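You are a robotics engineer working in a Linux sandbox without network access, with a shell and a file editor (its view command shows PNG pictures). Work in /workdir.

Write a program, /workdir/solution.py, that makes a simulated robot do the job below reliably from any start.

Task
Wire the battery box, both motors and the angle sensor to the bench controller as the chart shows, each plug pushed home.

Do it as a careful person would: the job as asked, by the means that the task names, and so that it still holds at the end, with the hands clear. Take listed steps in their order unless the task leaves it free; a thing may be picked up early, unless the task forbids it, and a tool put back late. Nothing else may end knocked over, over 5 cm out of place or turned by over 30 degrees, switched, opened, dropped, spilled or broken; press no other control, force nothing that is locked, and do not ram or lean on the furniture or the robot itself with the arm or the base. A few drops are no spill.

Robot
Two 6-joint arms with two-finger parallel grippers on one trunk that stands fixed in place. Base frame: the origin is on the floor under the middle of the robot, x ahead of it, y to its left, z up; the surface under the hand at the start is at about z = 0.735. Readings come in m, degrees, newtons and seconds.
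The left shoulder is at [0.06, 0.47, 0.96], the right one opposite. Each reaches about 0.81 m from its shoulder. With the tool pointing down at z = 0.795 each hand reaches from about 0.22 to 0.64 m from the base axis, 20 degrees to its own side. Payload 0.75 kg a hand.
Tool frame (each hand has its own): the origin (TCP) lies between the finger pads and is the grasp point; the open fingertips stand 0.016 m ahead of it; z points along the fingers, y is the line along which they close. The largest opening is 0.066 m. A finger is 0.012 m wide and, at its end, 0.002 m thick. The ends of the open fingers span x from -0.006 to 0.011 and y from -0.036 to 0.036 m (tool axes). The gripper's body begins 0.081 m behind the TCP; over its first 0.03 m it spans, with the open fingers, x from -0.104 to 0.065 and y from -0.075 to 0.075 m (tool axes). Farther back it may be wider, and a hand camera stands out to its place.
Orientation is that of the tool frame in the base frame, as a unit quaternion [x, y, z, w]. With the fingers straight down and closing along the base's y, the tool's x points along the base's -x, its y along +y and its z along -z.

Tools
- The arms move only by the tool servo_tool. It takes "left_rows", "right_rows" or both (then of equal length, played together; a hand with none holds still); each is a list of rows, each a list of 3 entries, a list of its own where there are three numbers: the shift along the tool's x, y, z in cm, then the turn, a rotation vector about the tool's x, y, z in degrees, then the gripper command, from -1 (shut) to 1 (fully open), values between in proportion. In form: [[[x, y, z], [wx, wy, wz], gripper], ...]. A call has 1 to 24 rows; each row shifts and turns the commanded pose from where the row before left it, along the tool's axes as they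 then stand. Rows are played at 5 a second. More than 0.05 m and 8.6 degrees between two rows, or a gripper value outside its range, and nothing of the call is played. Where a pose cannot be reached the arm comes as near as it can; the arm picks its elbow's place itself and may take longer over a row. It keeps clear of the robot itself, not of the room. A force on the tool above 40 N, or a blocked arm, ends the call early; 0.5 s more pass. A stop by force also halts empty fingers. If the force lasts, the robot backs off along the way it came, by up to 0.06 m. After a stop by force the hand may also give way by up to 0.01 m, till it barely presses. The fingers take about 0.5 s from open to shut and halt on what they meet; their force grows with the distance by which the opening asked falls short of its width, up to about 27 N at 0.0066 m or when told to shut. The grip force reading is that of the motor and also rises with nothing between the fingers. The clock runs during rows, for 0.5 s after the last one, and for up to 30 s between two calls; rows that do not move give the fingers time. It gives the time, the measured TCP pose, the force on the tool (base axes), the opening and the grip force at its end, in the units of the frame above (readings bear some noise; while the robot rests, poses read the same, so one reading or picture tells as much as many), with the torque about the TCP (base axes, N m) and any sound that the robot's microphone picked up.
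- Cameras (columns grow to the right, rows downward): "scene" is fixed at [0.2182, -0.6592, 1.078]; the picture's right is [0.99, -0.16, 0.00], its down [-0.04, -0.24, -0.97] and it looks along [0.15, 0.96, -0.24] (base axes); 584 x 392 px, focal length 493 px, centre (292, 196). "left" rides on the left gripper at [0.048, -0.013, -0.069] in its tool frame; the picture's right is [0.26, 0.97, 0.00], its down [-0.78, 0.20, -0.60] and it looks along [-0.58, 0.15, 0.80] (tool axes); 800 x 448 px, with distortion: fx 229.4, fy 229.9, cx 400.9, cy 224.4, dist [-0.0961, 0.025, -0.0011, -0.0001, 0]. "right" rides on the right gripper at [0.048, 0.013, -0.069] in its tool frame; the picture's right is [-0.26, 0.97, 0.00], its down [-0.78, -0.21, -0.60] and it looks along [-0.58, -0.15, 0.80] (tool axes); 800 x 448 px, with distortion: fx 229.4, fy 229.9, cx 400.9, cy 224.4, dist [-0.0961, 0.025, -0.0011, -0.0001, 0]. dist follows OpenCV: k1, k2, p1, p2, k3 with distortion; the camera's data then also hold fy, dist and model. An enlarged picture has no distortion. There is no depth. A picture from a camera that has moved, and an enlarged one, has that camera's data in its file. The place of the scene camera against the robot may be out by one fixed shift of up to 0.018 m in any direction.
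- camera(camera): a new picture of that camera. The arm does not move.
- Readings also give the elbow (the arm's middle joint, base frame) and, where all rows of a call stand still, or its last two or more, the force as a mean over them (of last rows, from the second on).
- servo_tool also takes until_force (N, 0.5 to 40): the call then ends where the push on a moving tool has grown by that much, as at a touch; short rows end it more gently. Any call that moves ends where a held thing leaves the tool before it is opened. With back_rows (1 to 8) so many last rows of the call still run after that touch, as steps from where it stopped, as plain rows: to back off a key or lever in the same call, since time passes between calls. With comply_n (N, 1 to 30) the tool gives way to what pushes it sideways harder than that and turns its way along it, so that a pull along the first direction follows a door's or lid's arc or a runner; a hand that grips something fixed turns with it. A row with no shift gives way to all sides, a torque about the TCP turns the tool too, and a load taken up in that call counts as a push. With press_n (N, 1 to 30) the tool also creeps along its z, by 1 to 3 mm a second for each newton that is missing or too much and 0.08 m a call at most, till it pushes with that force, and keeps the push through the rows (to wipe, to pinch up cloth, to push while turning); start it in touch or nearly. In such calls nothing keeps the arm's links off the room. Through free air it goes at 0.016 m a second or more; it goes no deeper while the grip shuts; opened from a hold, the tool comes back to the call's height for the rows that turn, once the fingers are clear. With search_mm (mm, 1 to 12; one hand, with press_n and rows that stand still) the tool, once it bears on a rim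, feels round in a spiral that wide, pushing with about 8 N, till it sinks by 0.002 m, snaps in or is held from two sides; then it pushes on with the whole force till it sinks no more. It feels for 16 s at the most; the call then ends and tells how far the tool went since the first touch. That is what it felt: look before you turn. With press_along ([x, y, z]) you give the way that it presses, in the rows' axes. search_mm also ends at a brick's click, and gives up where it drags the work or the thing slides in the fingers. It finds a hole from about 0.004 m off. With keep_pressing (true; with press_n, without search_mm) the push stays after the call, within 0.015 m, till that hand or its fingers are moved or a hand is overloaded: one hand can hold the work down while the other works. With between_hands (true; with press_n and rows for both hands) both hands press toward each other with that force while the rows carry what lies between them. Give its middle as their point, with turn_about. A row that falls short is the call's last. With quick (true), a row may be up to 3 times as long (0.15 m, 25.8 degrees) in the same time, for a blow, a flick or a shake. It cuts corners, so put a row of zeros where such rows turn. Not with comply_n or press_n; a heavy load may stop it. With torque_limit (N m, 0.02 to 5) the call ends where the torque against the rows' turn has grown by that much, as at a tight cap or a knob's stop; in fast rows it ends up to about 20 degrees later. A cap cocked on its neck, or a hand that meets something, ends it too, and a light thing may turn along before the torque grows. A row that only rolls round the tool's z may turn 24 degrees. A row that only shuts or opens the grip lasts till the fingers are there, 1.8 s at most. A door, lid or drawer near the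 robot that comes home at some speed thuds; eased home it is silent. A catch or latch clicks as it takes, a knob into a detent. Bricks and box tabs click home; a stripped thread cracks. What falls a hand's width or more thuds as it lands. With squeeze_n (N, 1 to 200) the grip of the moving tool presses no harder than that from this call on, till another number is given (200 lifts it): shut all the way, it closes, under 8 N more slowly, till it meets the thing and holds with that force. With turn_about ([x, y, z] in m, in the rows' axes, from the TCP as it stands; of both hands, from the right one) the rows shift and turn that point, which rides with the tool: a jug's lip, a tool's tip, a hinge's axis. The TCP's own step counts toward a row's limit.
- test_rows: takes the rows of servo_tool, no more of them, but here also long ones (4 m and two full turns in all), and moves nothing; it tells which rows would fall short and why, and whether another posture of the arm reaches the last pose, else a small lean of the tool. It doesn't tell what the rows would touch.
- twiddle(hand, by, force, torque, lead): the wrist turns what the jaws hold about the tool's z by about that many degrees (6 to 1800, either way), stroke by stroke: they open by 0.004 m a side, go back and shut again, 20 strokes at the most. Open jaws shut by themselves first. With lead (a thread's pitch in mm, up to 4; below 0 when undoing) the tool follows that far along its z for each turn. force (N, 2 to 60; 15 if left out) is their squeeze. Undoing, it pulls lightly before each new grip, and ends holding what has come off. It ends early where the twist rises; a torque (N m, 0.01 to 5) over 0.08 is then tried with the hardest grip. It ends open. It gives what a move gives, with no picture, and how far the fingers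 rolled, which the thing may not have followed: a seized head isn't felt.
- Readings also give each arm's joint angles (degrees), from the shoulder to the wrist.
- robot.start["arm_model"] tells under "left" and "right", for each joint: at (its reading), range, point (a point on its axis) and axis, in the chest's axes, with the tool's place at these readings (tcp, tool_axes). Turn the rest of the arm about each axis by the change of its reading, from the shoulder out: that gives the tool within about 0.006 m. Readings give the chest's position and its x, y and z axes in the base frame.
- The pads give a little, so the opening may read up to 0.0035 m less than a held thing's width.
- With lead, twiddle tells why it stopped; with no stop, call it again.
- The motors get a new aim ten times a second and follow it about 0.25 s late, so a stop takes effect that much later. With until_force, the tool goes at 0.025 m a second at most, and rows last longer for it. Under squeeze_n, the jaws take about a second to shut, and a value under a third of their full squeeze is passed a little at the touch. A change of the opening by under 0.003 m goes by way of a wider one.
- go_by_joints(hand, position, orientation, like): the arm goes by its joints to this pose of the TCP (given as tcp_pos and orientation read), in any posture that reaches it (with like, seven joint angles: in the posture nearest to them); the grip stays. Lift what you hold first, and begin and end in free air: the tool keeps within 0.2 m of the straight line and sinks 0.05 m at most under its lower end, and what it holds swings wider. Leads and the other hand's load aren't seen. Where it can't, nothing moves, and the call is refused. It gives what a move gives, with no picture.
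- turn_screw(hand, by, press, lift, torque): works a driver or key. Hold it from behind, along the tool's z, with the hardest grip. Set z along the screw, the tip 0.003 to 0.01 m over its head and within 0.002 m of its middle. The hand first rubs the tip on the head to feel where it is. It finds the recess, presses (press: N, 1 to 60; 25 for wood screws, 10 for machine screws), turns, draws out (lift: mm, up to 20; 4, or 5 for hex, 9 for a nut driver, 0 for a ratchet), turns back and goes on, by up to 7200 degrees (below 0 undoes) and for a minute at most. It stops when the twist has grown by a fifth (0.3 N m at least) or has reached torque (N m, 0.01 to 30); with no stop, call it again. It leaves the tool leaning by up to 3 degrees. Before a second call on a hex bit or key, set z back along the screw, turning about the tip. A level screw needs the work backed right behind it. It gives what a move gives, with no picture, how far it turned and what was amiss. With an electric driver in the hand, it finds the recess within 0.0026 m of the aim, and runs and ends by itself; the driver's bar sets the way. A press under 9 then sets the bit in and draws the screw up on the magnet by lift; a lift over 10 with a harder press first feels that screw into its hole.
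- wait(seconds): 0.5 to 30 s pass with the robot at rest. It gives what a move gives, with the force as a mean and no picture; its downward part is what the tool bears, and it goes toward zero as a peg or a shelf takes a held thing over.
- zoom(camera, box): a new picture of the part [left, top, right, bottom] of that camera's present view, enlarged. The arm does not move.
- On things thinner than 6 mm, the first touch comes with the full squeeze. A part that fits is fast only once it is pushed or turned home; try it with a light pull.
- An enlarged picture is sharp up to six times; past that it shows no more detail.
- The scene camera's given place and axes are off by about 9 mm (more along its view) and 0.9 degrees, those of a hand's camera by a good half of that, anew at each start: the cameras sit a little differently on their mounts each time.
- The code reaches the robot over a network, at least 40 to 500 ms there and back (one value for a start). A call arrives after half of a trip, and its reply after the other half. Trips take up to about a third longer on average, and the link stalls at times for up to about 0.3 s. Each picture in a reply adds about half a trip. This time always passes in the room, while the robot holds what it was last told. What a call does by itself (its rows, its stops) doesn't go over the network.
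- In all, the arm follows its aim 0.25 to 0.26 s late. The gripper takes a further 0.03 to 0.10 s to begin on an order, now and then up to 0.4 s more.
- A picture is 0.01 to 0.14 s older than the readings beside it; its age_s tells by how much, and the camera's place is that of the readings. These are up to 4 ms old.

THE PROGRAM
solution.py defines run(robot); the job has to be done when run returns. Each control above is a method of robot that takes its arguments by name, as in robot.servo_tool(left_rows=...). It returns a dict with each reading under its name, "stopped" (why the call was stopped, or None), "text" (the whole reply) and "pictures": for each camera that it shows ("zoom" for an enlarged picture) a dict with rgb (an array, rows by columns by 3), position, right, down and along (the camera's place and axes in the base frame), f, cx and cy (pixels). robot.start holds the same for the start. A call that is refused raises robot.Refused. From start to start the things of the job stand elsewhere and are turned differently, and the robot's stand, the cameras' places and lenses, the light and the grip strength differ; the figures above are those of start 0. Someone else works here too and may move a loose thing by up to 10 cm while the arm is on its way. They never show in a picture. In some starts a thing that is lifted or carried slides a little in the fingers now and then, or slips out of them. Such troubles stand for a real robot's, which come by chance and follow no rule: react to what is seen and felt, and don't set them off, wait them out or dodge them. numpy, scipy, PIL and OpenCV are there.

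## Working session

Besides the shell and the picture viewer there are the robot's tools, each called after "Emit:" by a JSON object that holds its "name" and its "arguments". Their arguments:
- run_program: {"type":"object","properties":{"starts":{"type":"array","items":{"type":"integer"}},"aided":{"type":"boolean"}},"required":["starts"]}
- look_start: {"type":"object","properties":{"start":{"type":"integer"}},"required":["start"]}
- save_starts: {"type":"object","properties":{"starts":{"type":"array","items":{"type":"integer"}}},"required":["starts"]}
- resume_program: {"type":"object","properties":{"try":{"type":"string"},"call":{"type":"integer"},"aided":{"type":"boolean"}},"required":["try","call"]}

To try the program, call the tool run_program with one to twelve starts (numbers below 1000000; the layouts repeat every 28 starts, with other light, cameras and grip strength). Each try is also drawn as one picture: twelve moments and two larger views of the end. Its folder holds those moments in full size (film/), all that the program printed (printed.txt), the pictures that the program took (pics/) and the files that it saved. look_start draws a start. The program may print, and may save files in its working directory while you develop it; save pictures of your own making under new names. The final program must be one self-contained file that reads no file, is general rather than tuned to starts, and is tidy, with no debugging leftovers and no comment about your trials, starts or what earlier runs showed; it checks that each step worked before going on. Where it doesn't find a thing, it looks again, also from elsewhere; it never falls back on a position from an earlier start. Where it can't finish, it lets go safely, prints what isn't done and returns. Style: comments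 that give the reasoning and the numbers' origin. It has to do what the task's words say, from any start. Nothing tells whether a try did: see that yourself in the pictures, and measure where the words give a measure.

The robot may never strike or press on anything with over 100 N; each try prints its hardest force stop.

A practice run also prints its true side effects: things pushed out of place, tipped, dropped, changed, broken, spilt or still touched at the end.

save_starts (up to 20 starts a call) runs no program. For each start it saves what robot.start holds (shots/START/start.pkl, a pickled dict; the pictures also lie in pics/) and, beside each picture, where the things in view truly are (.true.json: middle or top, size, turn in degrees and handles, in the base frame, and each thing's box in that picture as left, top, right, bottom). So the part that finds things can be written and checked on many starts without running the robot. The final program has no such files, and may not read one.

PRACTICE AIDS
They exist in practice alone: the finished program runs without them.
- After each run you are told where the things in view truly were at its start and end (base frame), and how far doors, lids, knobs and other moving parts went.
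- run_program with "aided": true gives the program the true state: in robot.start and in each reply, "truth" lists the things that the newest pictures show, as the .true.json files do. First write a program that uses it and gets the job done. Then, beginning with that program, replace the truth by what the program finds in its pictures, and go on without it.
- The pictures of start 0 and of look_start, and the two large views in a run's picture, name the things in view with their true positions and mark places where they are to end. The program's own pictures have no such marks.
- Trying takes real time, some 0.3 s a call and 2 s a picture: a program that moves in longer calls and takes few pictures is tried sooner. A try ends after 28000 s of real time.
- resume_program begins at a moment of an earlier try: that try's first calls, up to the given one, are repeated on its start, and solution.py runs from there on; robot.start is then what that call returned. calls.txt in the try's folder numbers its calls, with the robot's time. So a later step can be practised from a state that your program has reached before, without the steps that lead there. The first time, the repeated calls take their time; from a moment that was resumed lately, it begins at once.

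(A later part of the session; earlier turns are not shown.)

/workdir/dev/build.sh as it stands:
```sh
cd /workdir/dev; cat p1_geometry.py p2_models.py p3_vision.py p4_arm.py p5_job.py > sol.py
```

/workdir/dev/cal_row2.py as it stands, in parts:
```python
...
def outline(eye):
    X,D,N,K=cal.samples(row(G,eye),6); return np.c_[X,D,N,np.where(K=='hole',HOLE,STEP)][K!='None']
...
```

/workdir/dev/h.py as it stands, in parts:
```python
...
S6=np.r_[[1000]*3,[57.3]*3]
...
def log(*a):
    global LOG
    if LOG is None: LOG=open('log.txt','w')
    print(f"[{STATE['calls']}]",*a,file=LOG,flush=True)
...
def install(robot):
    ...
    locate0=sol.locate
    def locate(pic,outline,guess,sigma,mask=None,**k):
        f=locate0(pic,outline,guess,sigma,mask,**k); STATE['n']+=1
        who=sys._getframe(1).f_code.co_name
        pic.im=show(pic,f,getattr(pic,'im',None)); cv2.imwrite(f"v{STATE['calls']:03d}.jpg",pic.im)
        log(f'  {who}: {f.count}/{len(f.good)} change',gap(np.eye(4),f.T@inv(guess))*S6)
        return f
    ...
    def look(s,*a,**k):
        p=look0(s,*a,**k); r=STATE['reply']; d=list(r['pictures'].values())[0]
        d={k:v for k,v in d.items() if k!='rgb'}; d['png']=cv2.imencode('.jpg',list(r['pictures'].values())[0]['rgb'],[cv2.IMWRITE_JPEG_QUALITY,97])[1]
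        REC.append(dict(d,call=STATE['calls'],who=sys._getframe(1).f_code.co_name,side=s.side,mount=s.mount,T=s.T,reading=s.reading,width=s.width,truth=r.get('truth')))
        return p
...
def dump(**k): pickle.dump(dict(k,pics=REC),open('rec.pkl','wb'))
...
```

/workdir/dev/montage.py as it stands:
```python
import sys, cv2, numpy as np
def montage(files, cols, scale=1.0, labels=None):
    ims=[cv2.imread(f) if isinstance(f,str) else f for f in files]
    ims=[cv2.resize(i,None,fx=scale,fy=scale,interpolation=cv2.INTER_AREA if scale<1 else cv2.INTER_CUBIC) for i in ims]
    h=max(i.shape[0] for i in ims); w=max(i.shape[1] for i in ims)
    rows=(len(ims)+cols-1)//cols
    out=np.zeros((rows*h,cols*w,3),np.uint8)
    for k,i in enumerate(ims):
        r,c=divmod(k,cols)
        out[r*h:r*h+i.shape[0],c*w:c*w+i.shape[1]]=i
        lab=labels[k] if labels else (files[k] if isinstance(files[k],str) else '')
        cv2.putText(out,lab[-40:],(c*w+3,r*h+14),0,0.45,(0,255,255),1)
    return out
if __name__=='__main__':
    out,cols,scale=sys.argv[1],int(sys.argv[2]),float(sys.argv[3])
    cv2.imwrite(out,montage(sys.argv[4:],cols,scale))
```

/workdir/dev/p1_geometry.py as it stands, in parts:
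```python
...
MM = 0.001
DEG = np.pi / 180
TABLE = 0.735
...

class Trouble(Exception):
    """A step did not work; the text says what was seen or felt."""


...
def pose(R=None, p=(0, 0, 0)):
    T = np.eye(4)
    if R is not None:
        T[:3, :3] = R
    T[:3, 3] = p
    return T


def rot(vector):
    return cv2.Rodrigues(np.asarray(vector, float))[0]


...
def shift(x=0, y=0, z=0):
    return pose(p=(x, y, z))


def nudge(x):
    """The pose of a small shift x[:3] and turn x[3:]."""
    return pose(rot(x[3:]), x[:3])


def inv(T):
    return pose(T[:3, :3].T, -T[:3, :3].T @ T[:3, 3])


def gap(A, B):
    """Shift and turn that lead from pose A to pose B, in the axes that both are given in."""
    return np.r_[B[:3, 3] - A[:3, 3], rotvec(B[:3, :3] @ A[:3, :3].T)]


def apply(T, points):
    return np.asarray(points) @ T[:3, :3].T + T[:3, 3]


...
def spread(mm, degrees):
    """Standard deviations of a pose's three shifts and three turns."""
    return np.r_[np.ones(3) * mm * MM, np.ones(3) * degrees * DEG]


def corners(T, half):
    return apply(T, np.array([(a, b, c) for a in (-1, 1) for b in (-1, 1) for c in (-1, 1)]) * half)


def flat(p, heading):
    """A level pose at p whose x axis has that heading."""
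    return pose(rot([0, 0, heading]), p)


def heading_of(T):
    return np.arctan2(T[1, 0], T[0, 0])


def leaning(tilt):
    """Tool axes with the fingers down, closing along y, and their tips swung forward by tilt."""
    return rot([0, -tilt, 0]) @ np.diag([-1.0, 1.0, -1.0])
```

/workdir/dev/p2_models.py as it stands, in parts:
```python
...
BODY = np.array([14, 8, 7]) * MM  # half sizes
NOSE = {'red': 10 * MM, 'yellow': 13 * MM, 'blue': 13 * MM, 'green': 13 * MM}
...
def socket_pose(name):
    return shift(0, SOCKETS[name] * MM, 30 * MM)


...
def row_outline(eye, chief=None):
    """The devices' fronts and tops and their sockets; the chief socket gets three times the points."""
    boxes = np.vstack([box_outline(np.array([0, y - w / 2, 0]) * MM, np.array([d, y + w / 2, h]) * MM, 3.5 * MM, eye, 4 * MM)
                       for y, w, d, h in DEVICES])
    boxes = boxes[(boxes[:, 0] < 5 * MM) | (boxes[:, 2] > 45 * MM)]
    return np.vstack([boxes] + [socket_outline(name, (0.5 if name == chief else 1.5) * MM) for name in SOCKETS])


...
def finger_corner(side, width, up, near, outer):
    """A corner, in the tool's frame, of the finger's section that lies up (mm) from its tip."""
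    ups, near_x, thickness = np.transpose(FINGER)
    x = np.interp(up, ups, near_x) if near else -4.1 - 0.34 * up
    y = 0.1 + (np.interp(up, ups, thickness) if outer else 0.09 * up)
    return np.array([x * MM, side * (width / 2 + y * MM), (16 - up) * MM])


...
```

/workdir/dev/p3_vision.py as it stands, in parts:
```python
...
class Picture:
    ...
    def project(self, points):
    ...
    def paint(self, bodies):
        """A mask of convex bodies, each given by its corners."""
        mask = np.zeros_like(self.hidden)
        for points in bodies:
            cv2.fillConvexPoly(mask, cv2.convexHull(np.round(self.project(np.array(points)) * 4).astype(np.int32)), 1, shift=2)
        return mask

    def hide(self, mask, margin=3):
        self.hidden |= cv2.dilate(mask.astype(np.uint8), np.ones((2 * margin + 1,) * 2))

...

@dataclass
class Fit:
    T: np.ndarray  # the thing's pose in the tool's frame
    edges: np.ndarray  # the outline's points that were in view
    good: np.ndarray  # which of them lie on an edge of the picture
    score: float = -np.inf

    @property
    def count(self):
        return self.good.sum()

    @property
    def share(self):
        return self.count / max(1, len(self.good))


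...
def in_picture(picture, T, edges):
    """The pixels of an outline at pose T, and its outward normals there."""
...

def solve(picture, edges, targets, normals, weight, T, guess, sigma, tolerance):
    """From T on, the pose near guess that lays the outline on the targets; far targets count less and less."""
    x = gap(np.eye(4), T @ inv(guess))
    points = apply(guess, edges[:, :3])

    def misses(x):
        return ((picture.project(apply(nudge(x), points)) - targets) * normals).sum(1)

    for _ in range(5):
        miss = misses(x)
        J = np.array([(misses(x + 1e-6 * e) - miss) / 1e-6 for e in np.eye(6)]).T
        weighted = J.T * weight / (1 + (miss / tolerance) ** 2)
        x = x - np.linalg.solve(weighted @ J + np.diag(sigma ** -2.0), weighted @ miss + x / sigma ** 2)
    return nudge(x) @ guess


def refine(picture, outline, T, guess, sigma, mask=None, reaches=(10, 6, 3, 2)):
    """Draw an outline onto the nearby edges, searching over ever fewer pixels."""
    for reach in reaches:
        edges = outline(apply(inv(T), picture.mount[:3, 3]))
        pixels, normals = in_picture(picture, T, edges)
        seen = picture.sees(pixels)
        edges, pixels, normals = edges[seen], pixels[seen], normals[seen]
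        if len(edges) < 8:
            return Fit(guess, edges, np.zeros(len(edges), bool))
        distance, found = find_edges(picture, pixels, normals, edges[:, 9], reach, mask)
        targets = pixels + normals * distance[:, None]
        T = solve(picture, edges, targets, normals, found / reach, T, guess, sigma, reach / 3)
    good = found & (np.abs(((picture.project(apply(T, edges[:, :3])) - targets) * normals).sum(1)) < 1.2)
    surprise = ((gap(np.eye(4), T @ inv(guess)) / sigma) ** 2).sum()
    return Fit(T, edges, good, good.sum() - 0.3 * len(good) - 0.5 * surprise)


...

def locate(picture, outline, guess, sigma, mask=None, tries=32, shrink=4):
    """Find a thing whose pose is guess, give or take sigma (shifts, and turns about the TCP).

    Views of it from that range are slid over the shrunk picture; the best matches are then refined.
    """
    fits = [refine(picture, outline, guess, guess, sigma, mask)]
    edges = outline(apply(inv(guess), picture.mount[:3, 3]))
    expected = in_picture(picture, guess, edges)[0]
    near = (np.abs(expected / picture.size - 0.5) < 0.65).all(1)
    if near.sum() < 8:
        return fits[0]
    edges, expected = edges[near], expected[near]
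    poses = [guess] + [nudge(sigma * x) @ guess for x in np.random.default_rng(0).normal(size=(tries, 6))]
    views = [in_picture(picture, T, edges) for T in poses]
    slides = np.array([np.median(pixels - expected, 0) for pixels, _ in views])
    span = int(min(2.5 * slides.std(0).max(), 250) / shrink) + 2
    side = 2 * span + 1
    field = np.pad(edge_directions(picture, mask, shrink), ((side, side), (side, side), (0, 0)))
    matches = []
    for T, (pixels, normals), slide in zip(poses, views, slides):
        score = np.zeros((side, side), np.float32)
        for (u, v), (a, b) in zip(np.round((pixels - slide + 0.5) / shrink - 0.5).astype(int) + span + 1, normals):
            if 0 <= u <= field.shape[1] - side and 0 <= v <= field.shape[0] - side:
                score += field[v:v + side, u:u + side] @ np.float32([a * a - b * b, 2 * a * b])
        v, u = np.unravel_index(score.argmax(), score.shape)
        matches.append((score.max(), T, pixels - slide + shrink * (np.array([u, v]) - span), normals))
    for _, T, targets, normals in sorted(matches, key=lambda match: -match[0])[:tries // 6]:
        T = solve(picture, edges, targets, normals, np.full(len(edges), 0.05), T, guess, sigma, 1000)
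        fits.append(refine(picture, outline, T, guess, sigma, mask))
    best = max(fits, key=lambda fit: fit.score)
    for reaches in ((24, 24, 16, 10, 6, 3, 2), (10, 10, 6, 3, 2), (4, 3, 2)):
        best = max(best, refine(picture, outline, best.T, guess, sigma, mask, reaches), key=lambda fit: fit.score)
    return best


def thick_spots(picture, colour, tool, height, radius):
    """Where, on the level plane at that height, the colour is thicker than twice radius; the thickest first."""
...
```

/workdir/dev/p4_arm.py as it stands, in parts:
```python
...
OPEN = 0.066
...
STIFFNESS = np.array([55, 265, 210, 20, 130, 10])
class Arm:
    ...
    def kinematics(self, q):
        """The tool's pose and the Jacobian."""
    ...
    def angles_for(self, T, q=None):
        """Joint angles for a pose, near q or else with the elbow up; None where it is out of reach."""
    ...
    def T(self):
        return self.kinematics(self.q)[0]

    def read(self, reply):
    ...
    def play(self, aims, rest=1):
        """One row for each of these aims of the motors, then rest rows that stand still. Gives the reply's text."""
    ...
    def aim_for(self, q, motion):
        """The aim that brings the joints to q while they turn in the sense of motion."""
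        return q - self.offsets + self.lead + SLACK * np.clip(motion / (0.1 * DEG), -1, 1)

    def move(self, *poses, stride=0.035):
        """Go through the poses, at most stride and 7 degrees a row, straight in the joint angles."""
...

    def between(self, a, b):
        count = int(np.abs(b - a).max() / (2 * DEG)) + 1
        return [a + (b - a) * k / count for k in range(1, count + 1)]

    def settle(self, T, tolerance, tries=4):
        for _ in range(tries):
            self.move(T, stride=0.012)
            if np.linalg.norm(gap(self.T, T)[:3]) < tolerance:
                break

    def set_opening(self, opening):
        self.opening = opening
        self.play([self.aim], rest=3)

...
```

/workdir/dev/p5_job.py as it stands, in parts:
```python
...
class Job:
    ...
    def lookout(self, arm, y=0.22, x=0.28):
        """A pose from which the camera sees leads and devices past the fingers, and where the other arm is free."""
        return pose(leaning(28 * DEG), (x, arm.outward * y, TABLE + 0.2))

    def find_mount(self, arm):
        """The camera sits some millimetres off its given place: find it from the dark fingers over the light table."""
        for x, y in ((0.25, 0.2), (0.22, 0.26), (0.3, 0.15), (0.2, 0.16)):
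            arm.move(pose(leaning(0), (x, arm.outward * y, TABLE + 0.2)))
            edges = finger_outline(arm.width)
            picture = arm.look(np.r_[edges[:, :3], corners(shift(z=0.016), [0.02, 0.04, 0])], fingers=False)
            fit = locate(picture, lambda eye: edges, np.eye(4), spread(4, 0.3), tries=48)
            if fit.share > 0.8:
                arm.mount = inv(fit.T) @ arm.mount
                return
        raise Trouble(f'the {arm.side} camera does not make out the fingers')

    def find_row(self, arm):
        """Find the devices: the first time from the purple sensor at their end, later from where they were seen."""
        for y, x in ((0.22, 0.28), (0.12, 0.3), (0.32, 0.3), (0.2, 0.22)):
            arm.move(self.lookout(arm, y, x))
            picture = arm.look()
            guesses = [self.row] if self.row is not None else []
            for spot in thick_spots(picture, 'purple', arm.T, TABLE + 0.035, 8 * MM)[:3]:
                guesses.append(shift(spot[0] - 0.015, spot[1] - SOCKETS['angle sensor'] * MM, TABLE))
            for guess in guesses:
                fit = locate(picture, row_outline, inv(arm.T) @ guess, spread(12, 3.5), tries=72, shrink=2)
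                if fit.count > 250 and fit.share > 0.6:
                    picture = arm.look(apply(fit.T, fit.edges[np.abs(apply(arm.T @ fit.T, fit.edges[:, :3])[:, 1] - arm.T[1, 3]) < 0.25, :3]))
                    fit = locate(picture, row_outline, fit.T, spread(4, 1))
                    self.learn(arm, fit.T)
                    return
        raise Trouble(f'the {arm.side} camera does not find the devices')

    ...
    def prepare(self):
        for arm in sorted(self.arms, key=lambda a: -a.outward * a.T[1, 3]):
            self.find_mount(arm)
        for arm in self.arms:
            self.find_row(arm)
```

View /workdir/view/m.jpg

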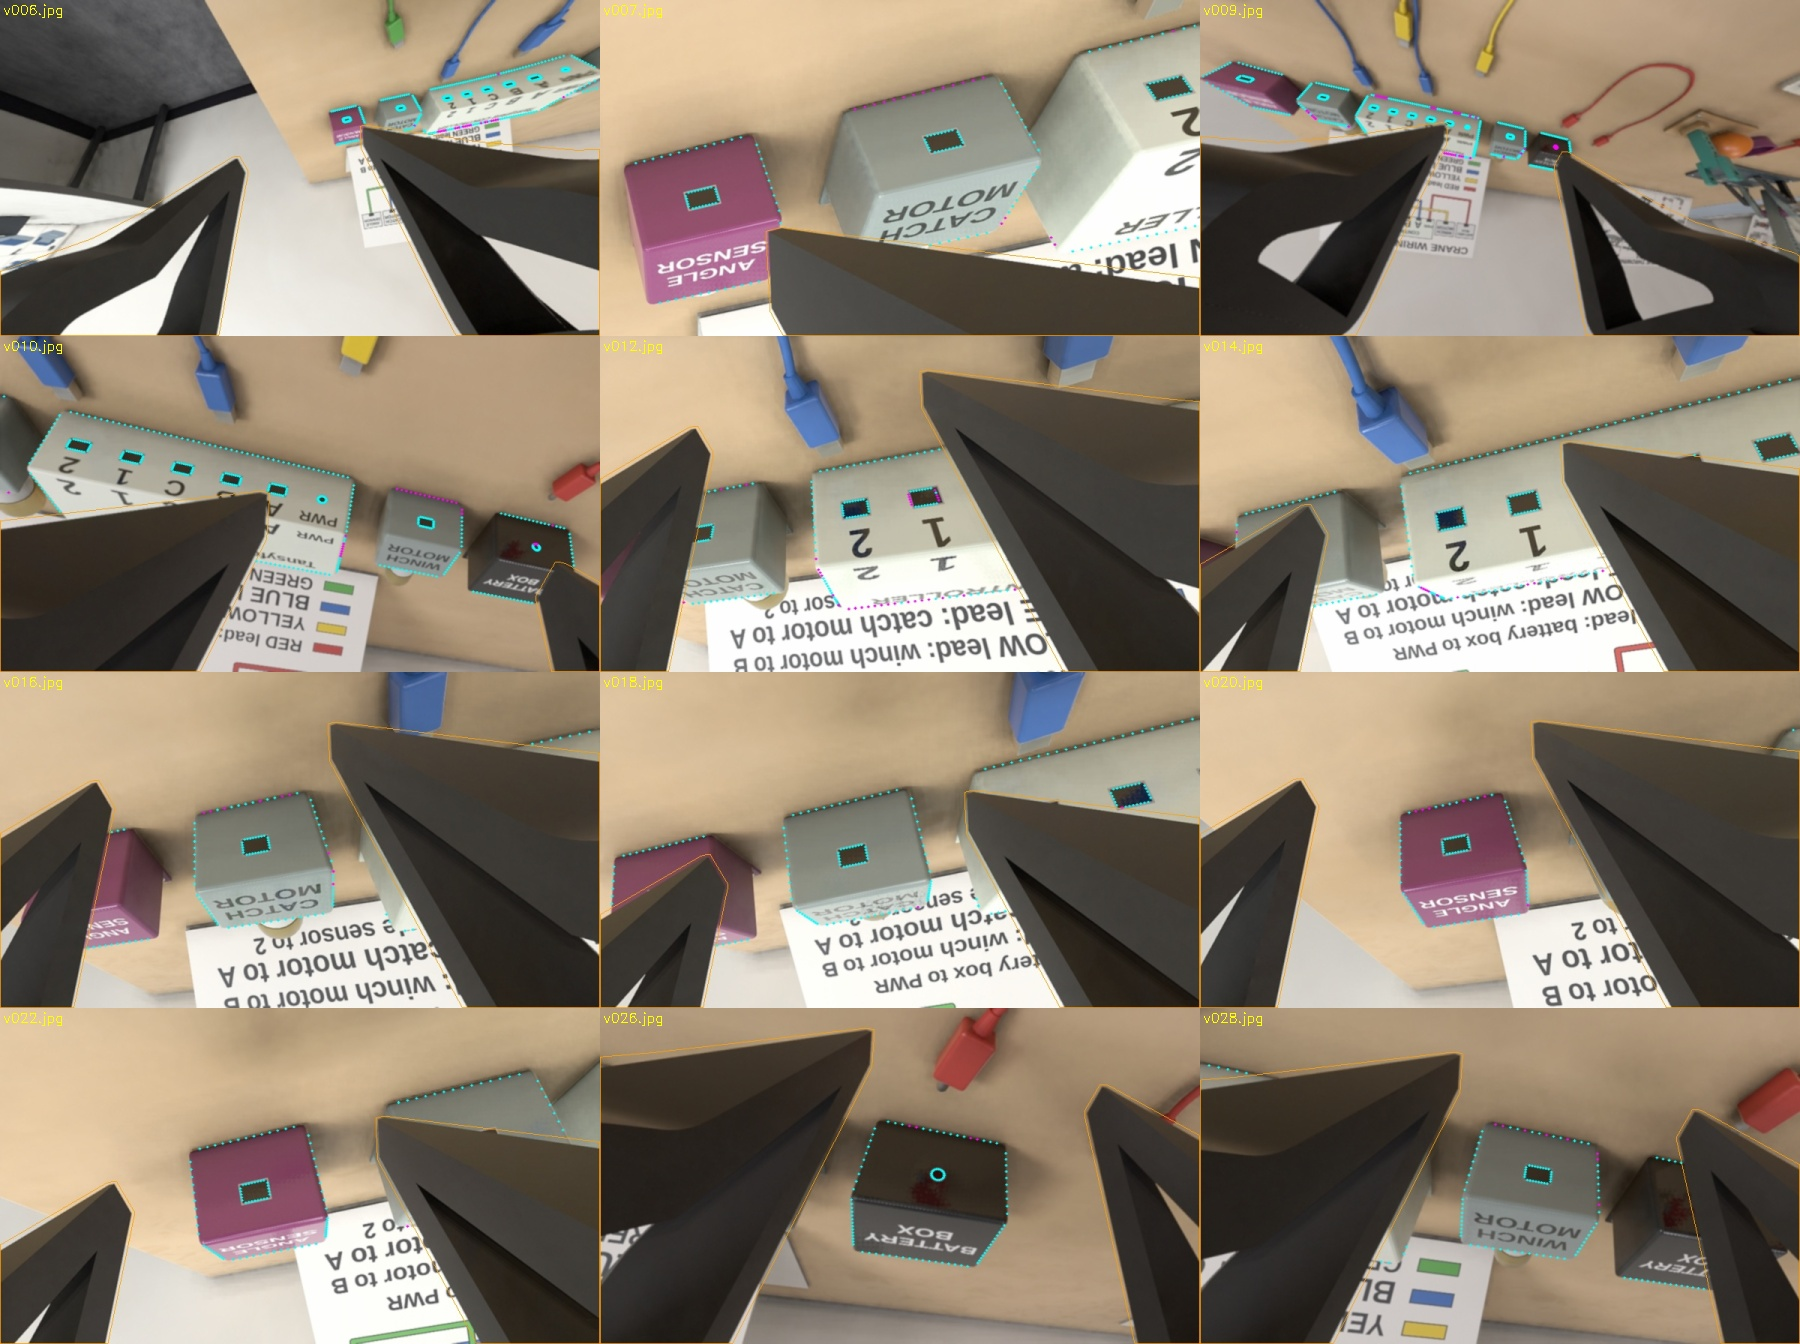

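```bash
cd /workdir/dev; cat >> p3_vision.py <<'E'
def find_plug(picture, colour, tool, spot):
    """Fit a plug that lies on the table at spot, whichever way it points."""
    mask = picture.mask(colour)
    free = picture.hidden == 0
    tail = corners(shift(-22 * MM), np.array([9, 3, 3]) * MM)
    ahead = corners(shift(24 * MM), np.array([7, 6, 4]) * MM)
    rim = corners(np.eye(4), BODY + 4 * MM)

    def likeness(T):
        # The body and its cable have the colour; the nose and the table around do not.
        inner = picture.paint([corners(T, BODY), apply(T, tail)]) & free
        outer = picture.paint([apply(T, ahead), apply(T, rim)]) & free & ~inner
        return (2 * mask[inner > 0].sum() - inner.sum() - mask[outer > 0].sum()) / max(1, inner.sum())

    guesses = [inv(tool) @ flat(spot, heading) @ shift(x) for heading in np.arange(0, 360, 15) * DEG for x in (-5 * MM, 0, 5 * MM)]
    fit = locate(picture, plug_outline, max(guesses, key=likeness), plug_spread(max(guesses, key=likeness)), mask)
    return fit


E
python - <<'E'
s=open('p3_vision.py').read()
# sigma turns about a chosen pivot
s=s.replace('''    guesses = [inv(tool) @ flat(spot, heading) @ shift(x) for heading in np.arange(0, 360, 15) * DEG for x in (-5 * MM, 0, 5 * MM)]
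    fit = locate(picture, plug_outline, max(guesses, key=likeness), plug_spread(max(guesses, key=likeness)), mask)
    return fit
''','''    guesses = [inv(tool) @ flat(spot, heading) @ shift(x) for heading in np.arange(0, 360, 15) * DEG for x in (-5 * MM, 0, 5 * MM)]
    guess = max(guesses, key=likeness)
    return locate(picture, plug_outline, Guess(guess, spread(np.array([4, 4, 3]), np.array([3, 3, 7])), guess), mask)
''')
s=s.replace('''@dataclass
class Fit:''','''@dataclass
class Guess:
    T: np.ndarray  # where a thing is expected in the tool's frame
    sigma: np.ndarray  # how far that may be out, along and about the axes of the pivot
    pivot: np.ndarray

    def varied(self, x):
        return self.pivot @ nudge(x) @ inv(self.pivot) @ self.T

    def variation(self, T):
        return gap(np.eye(4), inv(self.pivot) @ T @ inv(self.T) @ self.pivot)


@dataclass
class Fit:''')
s=s.replace("def solve(picture, edges, targets, normals, weight, T, guess, sigma, tolerance):","def solve(picture, edges, targets, normals, weight, T, guess, tolerance):")
s=s.replace('''    x = gap(np.eye(4), T @ inv(guess))
    points = apply(guess, edges[:, :3])
''','''    x, sigma = guess.variation(T), guess.sigma
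''')
s=s.replace("picture.project(apply(nudge(x), points))","picture.project(apply(guess.varied(x), edges[:, :3]))").replace("    return nudge(x) @ guess\n","    return guess.varied(x)\n")
s=s.replace("def refine(picture, outline, T, guess, sigma, mask=None","def refine(picture, outline, T, guess, mask=None").replace("return Fit(guess, edges,","return Fit(guess.T, edges,")
s=s.replace("found / reach, T, guess, sigma, reach / 3)","found / reach, T, guess, reach / 3)").replace("((gap(np.eye(4), T @ inv(guess)) / sigma) ** 2).sum()","((guess.variation(T) / guess.sigma) ** 2).sum()")
s=s.replace("def locate(picture, outline, guess, sigma, mask=None","def locate(picture, outline, guess, mask=None")
s=s.replace('''    """Find a thing whose pose is guess, give or take sigma (shifts, and turns about the TCP).

    Views of it from that range are slid over the shrunk picture; the best matches are then refined.
    """
    fits = [refine(picture, outline, guess, guess, sigma, mask)]
    edges = outline(apply(inv(guess), picture.mount[:3, 3]))
    expected = in_picture(picture, guess, edges)[0]''','''    """Find a thing: views of it from the guess's range are slid over the shrunk picture, and the best are refined."""
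    fits = [refine(picture, outline, guess.T, guess, mask)]
    edges = outline(apply(inv(guess.T), picture.mount[:3, 3]))
    expected = in_picture(picture, guess.T, edges)[0]''')
s=s.replace("poses = [guess] + [nudge(sigma * x) @ guess for","poses = [guess.T] + [guess.varied(guess.sigma * x) for")
s=s.replace("T, guess, sigma, 1000)","T, guess, 1000)").replace("T, guess, sigma, mask","T, guess, mask")
open('p3_vision.py','w').write(s)
s=open('h.py').read()
s=s.replace("def locate(pic,outline,guess,sigma,mask=None,**k):","def locate(pic,outline,guess,mask=None,**k):").replace("locate0(pic,outline,guess,sigma,mask,**k)","locate0(pic,outline,guess,mask,**k)").replace("gap(np.eye(4),f.T@inv(guess))*S6","guess.variation(f.T)*S6")
open('h.py','w').write(s)
s=open('p1_geometry.py').read()
s=s.replace("class Trouble","IDENTITY = np.eye(4)\n\n\nclass Trouble",1).replace("'2')}\n\n\nIDENTITY","'2')}\n\nIDENTITY")
open('p1_geometry.py','w').write(s)
s=open('p4_arm.py').read()
s=s.replace('''    def between(self''','''    def press(self, T, ahead, force, rows=2):
        """Aim at pose T, on the way to pose ahead, and so much beyond it that the tool gives that force (base axes)."""
        q = self.angles_for(T, self.q)
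        aim = self.aim_for(q, self.angles_for(ahead, q) - self.q) + self.kinematics(q)[1][:3].T @ force / STIFFNESS
        lead, start = self.lead, self.aim
        text = self.play([start + (aim - start) * k / rows for k in range(1, rows + 1)])
        if np.any(force):
            self.lead = lead
        return text

    def between(self''')
open('p4_arm.py','w').write(s)
s=open('p5_job.py').read()
s=s.replace("np.eye(4), spread(4, 0.3), tries=48)","Guess(IDENTITY, spread(4, 0.3), IDENTITY), tries=48)").replace("inv(arm.T) @ guess, spread(12, 3.5),","Guess(inv(arm.T) @ guess, spread(12, 3.5), IDENTITY),").replace("fit.T, spread(4, 1))","Guess(fit.T, spread(4, 1), IDENTITY))")
s=s.replace("pose(leaning(28 * DEG), (x, arm.outward * y, TABLE + 0.2))","pose(leaning(18 * DEG), (x, arm.outward * y, TABLE + 0.26))")
s+='''
    def spots(self, arm, picture, colour):
        """Where a picture shows something as thick as a plug on the table before the devices."""
        spots = thick_spots(picture, colour, arm.T, TABLE + BODY[2], 5 * MM)
        return [spot for spot in spots if -0.42 < apply(inv(self.row), spot)[0] < -0.008 and abs(apply(inv(self.row), spot)[1]) < 0.5]

    def survey(self, arm, colour):
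        arm.move(self.lookout(arm))
        plugs = []
        for spot in self.spots(arm, arm.look(), colour)[:4]:
            picture = arm.look(corners(inv(arm.T) @ shift(*spot), [0.03, 0.03, 0.01]))
            near = [s for s in self.spots(arm, picture, colour) if np.linalg.norm(s - spot) < 0.02]
            if near:
                fit = find_plug(picture, colour, arm.T, near[0])
                if fit.share > 0.55:
                    plugs.append(flat(apply(arm.T, fit.T[:3, 3]), heading_of(arm.T @ fit.T)))
        return plugs

    def pick(self, arm, colour, plug, tilt):
        grasp = grasp_pose(tilt)
        arm.opening = 0.032
        arm.move(shift(z=0.09) @ plug @ grasp)
        arm.move(shift(z=0.04) @ plug @ grasp)
        picture = arm.look(corners(inv(arm.T) @ plug, [0.04, 0.03, 0.01]))
        near = [s for s in self.spots(arm, picture, colour) if np.linalg.norm(s - plug[:3, 3]) < 0.03]
        if not near:
            raise Trouble('the plug is no longer there')
        fit = find_plug(picture, colour, arm.T, near[0])
        plug = arm.T @ fit.T
        arm.settle(shift(z=0.02) @ plug @ grasp, 2 * MM, 2)
        arm.settle(shift(z=0.005) @ plug @ grasp, 1.5 * MM, 2)
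        seen = inv(arm.T) @ plug
        picture = arm.look(corners(seen, [0.028, 0.014, 0.01]))
        fit = locate(picture, plug_outline, Guess(seen, spread(1.5, 1.5), seen), picture.mask(colour))
        plug = arm.T @ fit.T
        arm.settle(plug @ grasp, 1.2 * MM, 3)
        held = inv(arm.T) @ plug
        arm.set_opening(0)
        arm.move(shift(z=0.05) @ arm.T, stride=0.02)
        return between_fingers(held)

    def sight(self, arm, colour, socket, row, held, sigma, half):
        """One picture of both the held plug and the socket before it."""
        seen = inv(arm.T) @ row
        picture = arm.look(np.r_[corners(seen @ socket_pose(socket), [0, half, 0.025]), corners(held, BODY)])
        mask = picture.mask(colour)
        plug = locate(picture, plug_outline, Guess(held, spread(np.array([2, 0.5, 2]), np.array([1, 3, 1])), held), mask)
        picture.hide(picture.paint([corners(plug.T, BODY), corners(plug.T @ shift(BODY[0] + NOSE[colour] / 2), [NOSE[colour] / 2, 0.006, 0.004])]))
        fit = locate(picture, lambda eye: row_outline(eye, socket), Guess(seen, sigma, IDENTITY))
        return arm.T @ fit.T, plug.T


def grasp_pose(tilt, above=2.5 * MM):
    R = leaning(tilt)
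    return pose(R, np.array([(-7 + tilt / DEG / 10) * MM, 0, above - BODY[2]]) - R @ finger_corner(0, 0, 0, True, False))


def between_fingers(T):
    """The closing fingers centre a plug and turn it flat to their pads."""
    return pose(rot([0, np.arctan2(-T[2, 0], T[0, 0]), 0]), T[:3, 3] * [1, 0, 1])
'''
open('p5_job.py','w').write(s)
E
cat > exp4.py <<'E'
from h import *
def run(robot):
    install(robot); j=Job(robot)
    try:
        j.prepare(); a=j.arms[1]
        for col,name in (('red','battery box'),('yellow','winch motor')):
            P=j.survey(a,col); log('plugs',[(p[:3,3]*1000,round(heading_of(p)/DEG)) for p in P])
            p=max(P,key=lambda p:p[1,3]); held0=j.pick(a,col,p,10*DEG); log('width',a.width)
            row=j.row; nose=shift(BODY[0]+NOSE[col]); held=held0
            def tg(x,y=0,z=0): return row@socket_pose(name)@shift(x*MM,y*MM,z*MM)@inv(held@nose)
            def tip(): return gap(IDENTITY,inv(row@socket_pose(name))@a.T@held@nose)*S6
            a.move(tg(-45,0,35),tg(-35,.8*a.mount[1,3]/MM,5))
            row,held=j.sight(a,col,name,row,held0,spread(6,2.5),.12)
            a.settle(tg(-12,.3*a.mount[1,3]/MM,-2),1.5*MM,2)
            row,held=j.sight(a,col,name,row,held0,spread(1.5,1),.05)
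            ax=row[:3,0]
            for y,z in ((0,0),(0,1.5),(0,-1.5),(0,2.5),(0,-2.5),(0,3.5),(0,-3.5),(1.5,0),(-1.5,0),(2.5,0),(-2.5,0),(3.5,0),(-3.5,0)):
                a.move(tg(-12,y,z),stride=.012)
                for x in (-8,-5,-2): a.press(tg(x,y,z),tg(x+2,y,z),0*ax,1); t0=tip()
                a.press(tg(2,y,z),tg(4,y,z),2*ax); t1=tip(); a.press(tg(5,y,z),tg(7,y,z),4*ax)
                log('offset',y,z,'before',t0[:3],'mid',t1[:3],'after',tip(),'F',a.force)
                t=tip(); a.move(tg(-6,t[1],t[2]),stride=.005)
            a.move(tg(-12),stride=.012)
            row,held=j.sight(a,col,name,row,held0,spread(1.5,1),.05)
            for x in (-8,-5,-2): a.press(tg(x),tg(x+2),0*ax,1)
            N=NOSE[col]/MM
            for x,f in ((3,2),(6,4),(N,5),(N,8),(N,11),(N,14),(N,17),(N,20),(N,24)):
                t=a.press(tg(x),tg(x+2),f*ax); log('push',x,f,tip(),a.force)
                if 'snap' in t: break
            a.press(tg(N),tg(N),1e-3*ax); log('relaxed',tip(),a.force)
            j.sight(a,col,name,row,held0,spread(1.5,1),.05)
            for f in (2,4,6,8,11,14,17,20):
                a.press(tg(N),tg(N-2),-f*ax); log('pull',f,tip(),a.force)
                if tip()[0]<N-6: break
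            a.press(tg(N),tg(N),1e-3*ax)
            for x,f in ((N,5),(N,8),(N,11),(N,14),(N,17),(N,20),(N,24)):
                t=a.press(tg(x),tg(x+2),f*ax); log('push',x,f,tip(),a.force)
                if 'snap' in t: break
            a.press(tg(N),tg(N),1e-3*ax); a.set_opening(.025); a.move(a.T@shift(z=-.04),stride=.015); a.opening=OPEN
    finally: dump()
E
sh build.sh; python -c "import h"; sed -i 's/exp3/exp4/' ../solution.py
```

```text
(no output)
```

Emit:
{"name": "run_program", "arguments": {"starts": [0], "aided": true}}

```text
start 0: the program ran to its end; ended at 432 s after 290 calls; force stops 0; side effects: none; picture: runs/012_start0/film.png
truly, at the start (base frame, m): red lead middle [0.343, 0.463, 0.738]; red plug middle [0.456, 0.483, 0.742], turned -107.0 degrees; red plug middle [0.425, 0.384, 0.742], turned -107.0 degrees; yellow lead middle [0.251, 0.174, 0.738]; yellow plug middle [0.362, 0.208, 0.742], turned -99.0 degrees; yellow plug middle [0.345, 0.106, 0.742], turned -99.0 degrees; blue lead middle [0.328, 0.069, 0.742]; blue plug middle [0.44, 0.021, 0.742], turned -82.0 degrees; blue plug middle [0.425, 0.124, 0.742], turned -82.0 degrees; green lead middle [0.239, -0.086, 0.738]; green plug middle [0.355, -0.089, 0.742], turned -65.0 degrees; green plug middle [0.311, 0.005, 0.742], turned -65.0 degrees; wiring chart middle [0.733, 0.064, 0.868], turned -89.0 degrees; fork post middle [0.354, 0.605, 0.8], turned -90.0 degrees
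truly, at the end (base frame, m): red lead middle [0.353, 0.351, 0.742]; red plug middle [0.459, 0.385, 0.745], turned -92.0 degrees; red plug middle [0.427, 0.372, 0.742], turned -43.0 degrees; yellow lead middle [0.316, 0.234, 0.739]; yellow plug middle [0.458, 0.281, 0.742], turned -91.0 degrees; yellow plug middle [0.342, 0.099, 0.742], turned -137.0 degrees; blue lead middle [0.329, 0.076, 0.74]; blue plug middle [0.44, 0.021, 0.742], turned -83.0 degrees; blue plug middle [0.426, 0.125, 0.742], turned -88.0 degrees; green lead middle [0.239, -0.086, 0.738]; green plug middle [0.355, -0.089, 0.742], turned -65.0 degrees; green plug middle [0.311, 0.005, 0.742], turned -65.0 degrees; fork post middle [0.354, 0.605, 0.8], turned -90.0 degrees; wiring chart middle [0.733, 0.064, 0.868], turned -89.0 degrees; throwing ball middle [0.354, 0.677, 0.769], turned 90.0 degrees
```

```bash
cd /workdir/runs/012_start0; tail -n +7 log.txt | cut -c1-170
```

```text
[13]   find_plug: 134/148 change [ 1.4  3.  -3.7  1.4  0.9 -1. ]
[14]   find_plug: 133/148 change [ 2.4  4.8 -4.2 -3.2  0.3 -1.3]
[14] plugs [(array([417.7, 387.9, 738.3]), -16), (array([447.1, 489.5, 737.8]), -16)]
[17]   find_plug: 131/148 change [ 0.6  0.  -1.6 -2.6  2.4 -0.9]
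[21]   pick: 123/148 change [-0.5  0.4  0.5  0.6 -1.  -0.1]
[26] width 0.0151
[28]   sight: 40/80 change [ 0.3 -0.   1.   0.1 -1.  -0.3]
[28]   sight: 104/108 change [-6.1 -2.5  1.7 -0.3  0.2  0.2]
[31]   sight: 54/80 change [ 0.4  0.2  0.9  0.  -0.   0.4]
[31]   sight: 68/68 change [ 0.1 -0.8 -0.1  0.2 -0.1 -0. ]
[37] offset 0 0 before [-1.9 -0.9 -1.5] mid [ 1.4  0.2 -0.7] after [ 3.5  0.3 -0.7  0.2  0.3  0.2] F [-10.6   0.8   0.2]
[44] offset 0 1.5 before [-2.2  0.2  0.6] mid [1.8 0.6 1.4] after [ 2.9  0.3  0.6  0.1  0.4 -0.1] F [-10.4   1.1  -0.5]
[51] offset 0 -1.5 before [-1.6 -0.3 -1.6] mid [3.1 0.6 0. ] after [4.7 0.4 0.2 0.  0.3 0.4] F [-12.5   1.1   4.9]
[58] offset 0 2.5 before [-1.4 -1.1  1.8] mid [1.8 1.1 1.9] after [ 3.4  0.4  1.1  0.3  0.4 -0.2] F [-9.4  0.7  0.2]
[65] offset 0 -2.5 before [-1.5 -0.4 -2.6] mid [ 1.7  1.1 -1.3] after [ 2.   1.2 -1.6  0.2  0.4 -0.2] F [-14.6   2.1   6.4]
[72] offset 0 3.5 before [-1.4  0.2  3.3] mid [1.7 0.2 1.9] after [ 3.6  0.5  1.7  0.   0.4 -0.3] F [-10.1   0.2   0.1]
[79] offset 0 -3.5 before [-1.5  0.6 -4.1] mid [ 1.   1.9 -4.1] after [ 1.1  1.9 -4.5  0.7  0.8 -0.1] F [-13.8   1.3   2.8]
[86] offset 1.5 0 before [-1.3  3.2  0.6] mid [2.7 0.5 1.3] after [ 4.7  0.5  1.3 -0.1  0.2 -0.3] F [-12.7   0.9   5.3]
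[93] offset -1.5 0 before [-2.4 -1.  -0.4] mid [ 1.2 -2.3  0.2] after [ 1.9 -1.9 -0.2 -0.3  0.5 -0.4] F [-12.    2.4   5. ]
[100] offset 2.5 0 before [-2.6  2.4 -0.1] mid [2.4 0.6 1.2] after [ 4.7  0.5  1.2 -0.2  0.3 -0.6] F [-13.   -0.3   4.7]
[107] offset -2.5 0 before [-1.2 -2.9  0.3] mid [ 1.4 -2.4 -1.1] after [ 1.7 -2.1 -1.3  0.2  0.5 -0.2] F [-12.7   0.8   2.6]
[114] offset 3.5 0 before [-1.6  2.9 -1.1] mid [ 1.1  4.7 -0.5] after [ 1.4  4.9 -1.6  0.4  0.7  0. ] F [-14.4   0.7   3.5]
[121] offset -3.5 0 before [-1.8 -3.6 -0.2] mid [ 1.2 -2.7  0.4] after [ 1.9 -1.8 -0.3 -0.1  0.4  0.1] F [-14.7   2.7   5. ]
[124]   sight: 60/80 change [ 0.6  0.3  0.3 -0.4  2.6 -0.3]
[124]   sight: 68/68 change [ 0.2  0.2 -0.3 -0.1 -0.1 -0. ]
[128] push 3 2 [ 3.   0.2 -0.4  0.2  0.1 -0.2] [-9.6  0.2  2. ]
[129] push 6 4 [ 5.2  0.3 -0.5  0.5  0.2 -0.4] [-9.5 -0.3  3.7]
[130] push 10.0 5 [ 6.5  0.4 -0.4  0.4  0.5 -0.2] [-16.2   1.2   7. ]
[131]    ! None ['heard: snap']
[131] push 10.0 8 [ 9.8  0.5 -0.4  0.9  0.  -0.6] [-13.2   0.2   2.6]
[132] relaxed [10.   0.2 -0.3  0.2  0.1 -0.1] [ 2.3 -1.  -0.9]
[133]   sight: 61/80 change [ 0.4  0.2  0.4 -0.6  3.9 -0. ]
[133]   sight: 17/17 change [ 0.3  0.2  1.   0.6  0.3 -0.5]
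[134] pull 2 [10.   0.1 -0.3 -0.1 -0.   0.3] [ 3.6 -0.5 -1.9]
[135] pull 4 [ 9.9 -0.1 -0.4 -0.1  0.1  0.1] [ 5.6  0.5 -1.7]
[136] pull 6 [10.1 -0.2 -0.2  0.1 -0.2  0.1] [ 6.9  1.3 -2.8]
[137] pull 8 [10.  -0.2 -0.2  0.2 -0.1  0.1] [11.   0.3 -3.3]
[138] pull 11 [ 9.8 -0.3 -0.4 -0.3 -0.   0.3] [11.   1.1 -1.3]
[139] pull 14 [ 8.8 -0.3 -0.6 -0.4  0.1  0.8] [13.2  1.9  0. ]
[140] pull 17 [ 6.9 -0.5 -0.5 -0.2  0.3  0.7] [12.9  0.3  2. ]
[141]    ! None ['heard: pop']
[141] pull 20 [-10.8  -7.7  -9.5   0.1   3.   -0.5] [ 0.7 -0.4  1.4]
[143] push 10.0 5 [ 2.1 -3.1 -4.7  0.8  1.6 -0.8] [-19.   -0.2   4.4]
[144] push 10.0 8 [ 2.3 -2.9 -4.6  0.6  1.7 -1. ] [-18.9  -1.   -2. ]
[145] push 10.0 11 [ 2.4 -2.4 -4.4  1.   1.5 -0.7] [-17.7  -2.7  -1.7]
[146] push 10.0 14 [ 2.4 -2.1 -4.3  1.3  1.4 -1. ] [-23.2  -3.5  -1.6]
[147] push 10.0 17 [ 2.4 -2.  -4.3  1.2  1.4 -1.2] [-26.2  -2.3  -0.9]
[148] push 10.0 20 [ 2.7 -1.7 -4.2  1.3  1.3 -1.3] [-28.   -3.4   1.2]
[149] push 10.0 24 [ 3.4 -1.2 -3.9  1.4  1.3 -1.5] [-30.1  -4.5  -0.1]
[155]   find_plug: 133/148 change [ 0.3 -0.9 -0.8 -0.  -0.2  6.7]
[156]   find_plug: 134/148 change [-0.2 -0.7 -1.1 -0.7  0.7  6.3]
[156] plugs [(array([336.4, 105.3, 741.2]), -8), (array([351.8, 209.4, 740.9]), -9)]
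[159]   find_plug: 132/148 change [-0.2 -0.1 -0.6 -0.  -0.1 -8.6]
[162]   pick: 127/148 change [ 0.1  0.5 -0.3 -0.7  0.6  0.3]
[165] width 0.0148
[167]   sight: 61/79 change [ 0.7  0.2  0.4 -0.7  1.3  0.2]
[167]   sight: 115/115 change [-4.3 -1.5  2.   0.7 -0.3  0.2]
[170]   sight: 62/80 change [-0.3  0.1  1.5 -0.5 -0.2  0.2]
[170]   sight: 82/86 change [-0.3 -0.4 -0.4 -0.3  0.1 -0.1]
[176] offset 0 0 before [-2.6 -0.2 -0. ] mid [3.5 0.2 0.1] after [ 5.9 -0.   0.2  0.2 -0.  -0.4] F [-9.3  1.4  2.2]
[183] offset 0 1.5 before [-1.8 -0.1  0.9] mid [1.7 0.6 1. ] after [ 3.5  0.3  1.2  0.2  0.1 -0.2] F [-9.1  0.6  0.5]
[190] offset 0 -1.5 before [-1.4  0.1 -1.8] mid [ 2.5 -0.2 -0.5] after [ 5.7  0.3 -0.4  0.5 -0.  -0.6] F [-10.    1.3   1.5]
[197] offset 0 2.5 before [-2.  -1.2  2.6] mid [ 0.2 -0.4  2.3] after [ 2.9  0.4  1.   0.5 -0.  -0.5] F [-10.6   0.2  -2.1]
[204] offset 0 -2.5 before [-2.5 -0.2 -2.6] mid [ 0.7  0.6 -1.5] after [ 1.6  0.8 -0.9  0.3  0.2  0. ] F [-16.5   3.    8.6]
[211] offset 0 3.5 before [-2.2 -0.9  3.5] mid [0.3 0.8 2.3] after [ 2.6  0.3  0.7  0.1  0.6 -0. ] F [-10.1   1.1  -1.9]
[218] offset 0 -3.5 before [-1.8  0.7 -3.2] mid [-0.4 -0.1 -4.6] after [-0.3  0.5 -5.9  0.7  0.9 -0.2] F [-15.5   2.7   4. ]
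[225] offset 1.5 0 before [-2.3 -0.1 -0.2] mid [1.4 0.6 0.5] after [ 3.8  0.3  0.6  0.5 -0.  -0.8] F [-8.3 -0.7  1. ]
[232] offset -1.5 0 before [-2.1 -0.8  0. ] mid [ 2.8 -0.1  0.6] after [ 6.1  0.1  0.6  0.1 -0.3  0.2] F [-7.8  0.4  2.7]
[239] offset 2.5 0 before [-2.3  1.9  0.6] mid [2.1 0.2 0.8] after [ 5.4  0.4  0.5 -0.1  0.  -0.4] F [-9.2 -0.5  1.4]
[246] offset -2.5 0 before [-2.3 -2.3 -0.1] mid [ 1.5 -0.6 -1.2] after [ 5.6 -0.  -0.6  0.4 -0.3 -0.2] F [-9.7  2.1  3. ]
[253] offset 3.5 0 before [-1.   3.9  0.5] mid [-0.4  5.2 -1.4] after [-0.6  5.4 -2.1  0.6  0.8 -0.4] F [-15.2   3.4   5.2]
[260] offset -3.5 0 before [-1.9 -5.  -0.1] mid [-0.6 -3.3 -0.5] after [-0.5 -3.1 -0.8  0.7  0.8 -0.4] F [-16.8   2.5   4.5]
[263]   sight: 65/81 change [-0.2  0.2  1.2 -0.6 -0.2  0.3]
[263]   sight: 85/86 change [ 0.5 -0.1  0.1 -0.   0.2 -0.1]
[267] push 3 2 [ 2.2  0.5 -0.2  0.2  0.2 -0.2] [-5.9  2.   1.2]
[268] push 6 4 [ 6.1  0.2 -0.2  0.   0.2 -0.3] [-8.4  1.7  1.7]
[269] push 13.0 5 [ 9.   0.3 -0.5  0.5  0.7 -0.6] [-17.4   4.    7.4]
[270]    ! None ['heard: snap']
[270] push 13.0 8 [12.7  0.3 -0.2  0.2  0.1 -0.3] [-13.9   0.4   3.2]
[271] relaxed [12.7 -0.  -0.2 -0.1  0.1  0.2] [-0.9 -0.4  3.7]
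[272]   sight: 64/81 change [-0.3  0.1  1.4 -0.4 -0.4 -0.1]
[272]   sight: 15/15 change [ 0.7 -0.3  0.3  0.1  0.2 -0.1]
[273] pull 2 [12.7 -0.1 -0.2 -0.1 -0.   0.2] [ 2.9 -0.7  1.7]
[274] pull 4 [12.6 -0.3 -0.1 -0.1 -0.   0.2] [ 6.1  1.1 -2.3]
[275] pull 6 [12.6 -0.4 -0.1 -0.3 -0.1  0.3] [9.5 0.4 0.3]
[276] pull 8 [12.  -0.9  0.1 -0.3  0.1  0.3] [11.2  1.7 -1.6]
[277] pull 11 [10.6 -1.1 -0.1 -0.5  0.5  0.6] [10.5  2.5 -0.2]
[278] pull 14 [ 9.7 -1.2 -0.3 -0.7  0.6  0.8] [13.8  2.8  1.3]
[279] pull 17 [ 4.  -1.9 -2.1 -0.7  1.4  1.2] [10.5  3.8  5.9]
[280]    ! None ['heard: pop']
[281] push 13.0 5 [ 0.  -6.5 -5.   0.5  1.5 -1.3] [-21.3   2.1   3.4]
[282] push 13.0 8 [ 0.2 -5.5 -5.4  0.7  1.6 -1.2] [-23.5   0.9   2.8]
[283] push 13.0 11 [ 0.4 -4.9 -5.8  1.   1.6 -1.5] [-25.2   0.1   2.2]
[284] push 13.0 14 [ 0.8 -4.2 -5.6  1.1  1.5 -1.8] [-29.6   0.8   1.1]
[285] push 13.0 17 [ 0.9 -3.8 -5.7  1.2  1.6 -2.1] [-32.5   0.3   2.2]
[286] push 13.0 20 [ 1.5 -3.  -5.5  1.5  1.4 -2.4] [-34.7  -1.5   2.1]
[287] push 13.0 24 [ 2.3 -2.2 -5.3  1.6  1.4 -2.6] [-36.5  -0.8   2.5]
```

```bash
cd /workdir/runs/012_start0; python /workdir/dev/montage.py /workdir/view/m.jpg 3 0.75 v006.jpg v009.jpg v013.jpg v017.jpg v021.jpg v028.jpg v031.jpg v167.jpg v170.jpg
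```

```text
(no output)
```

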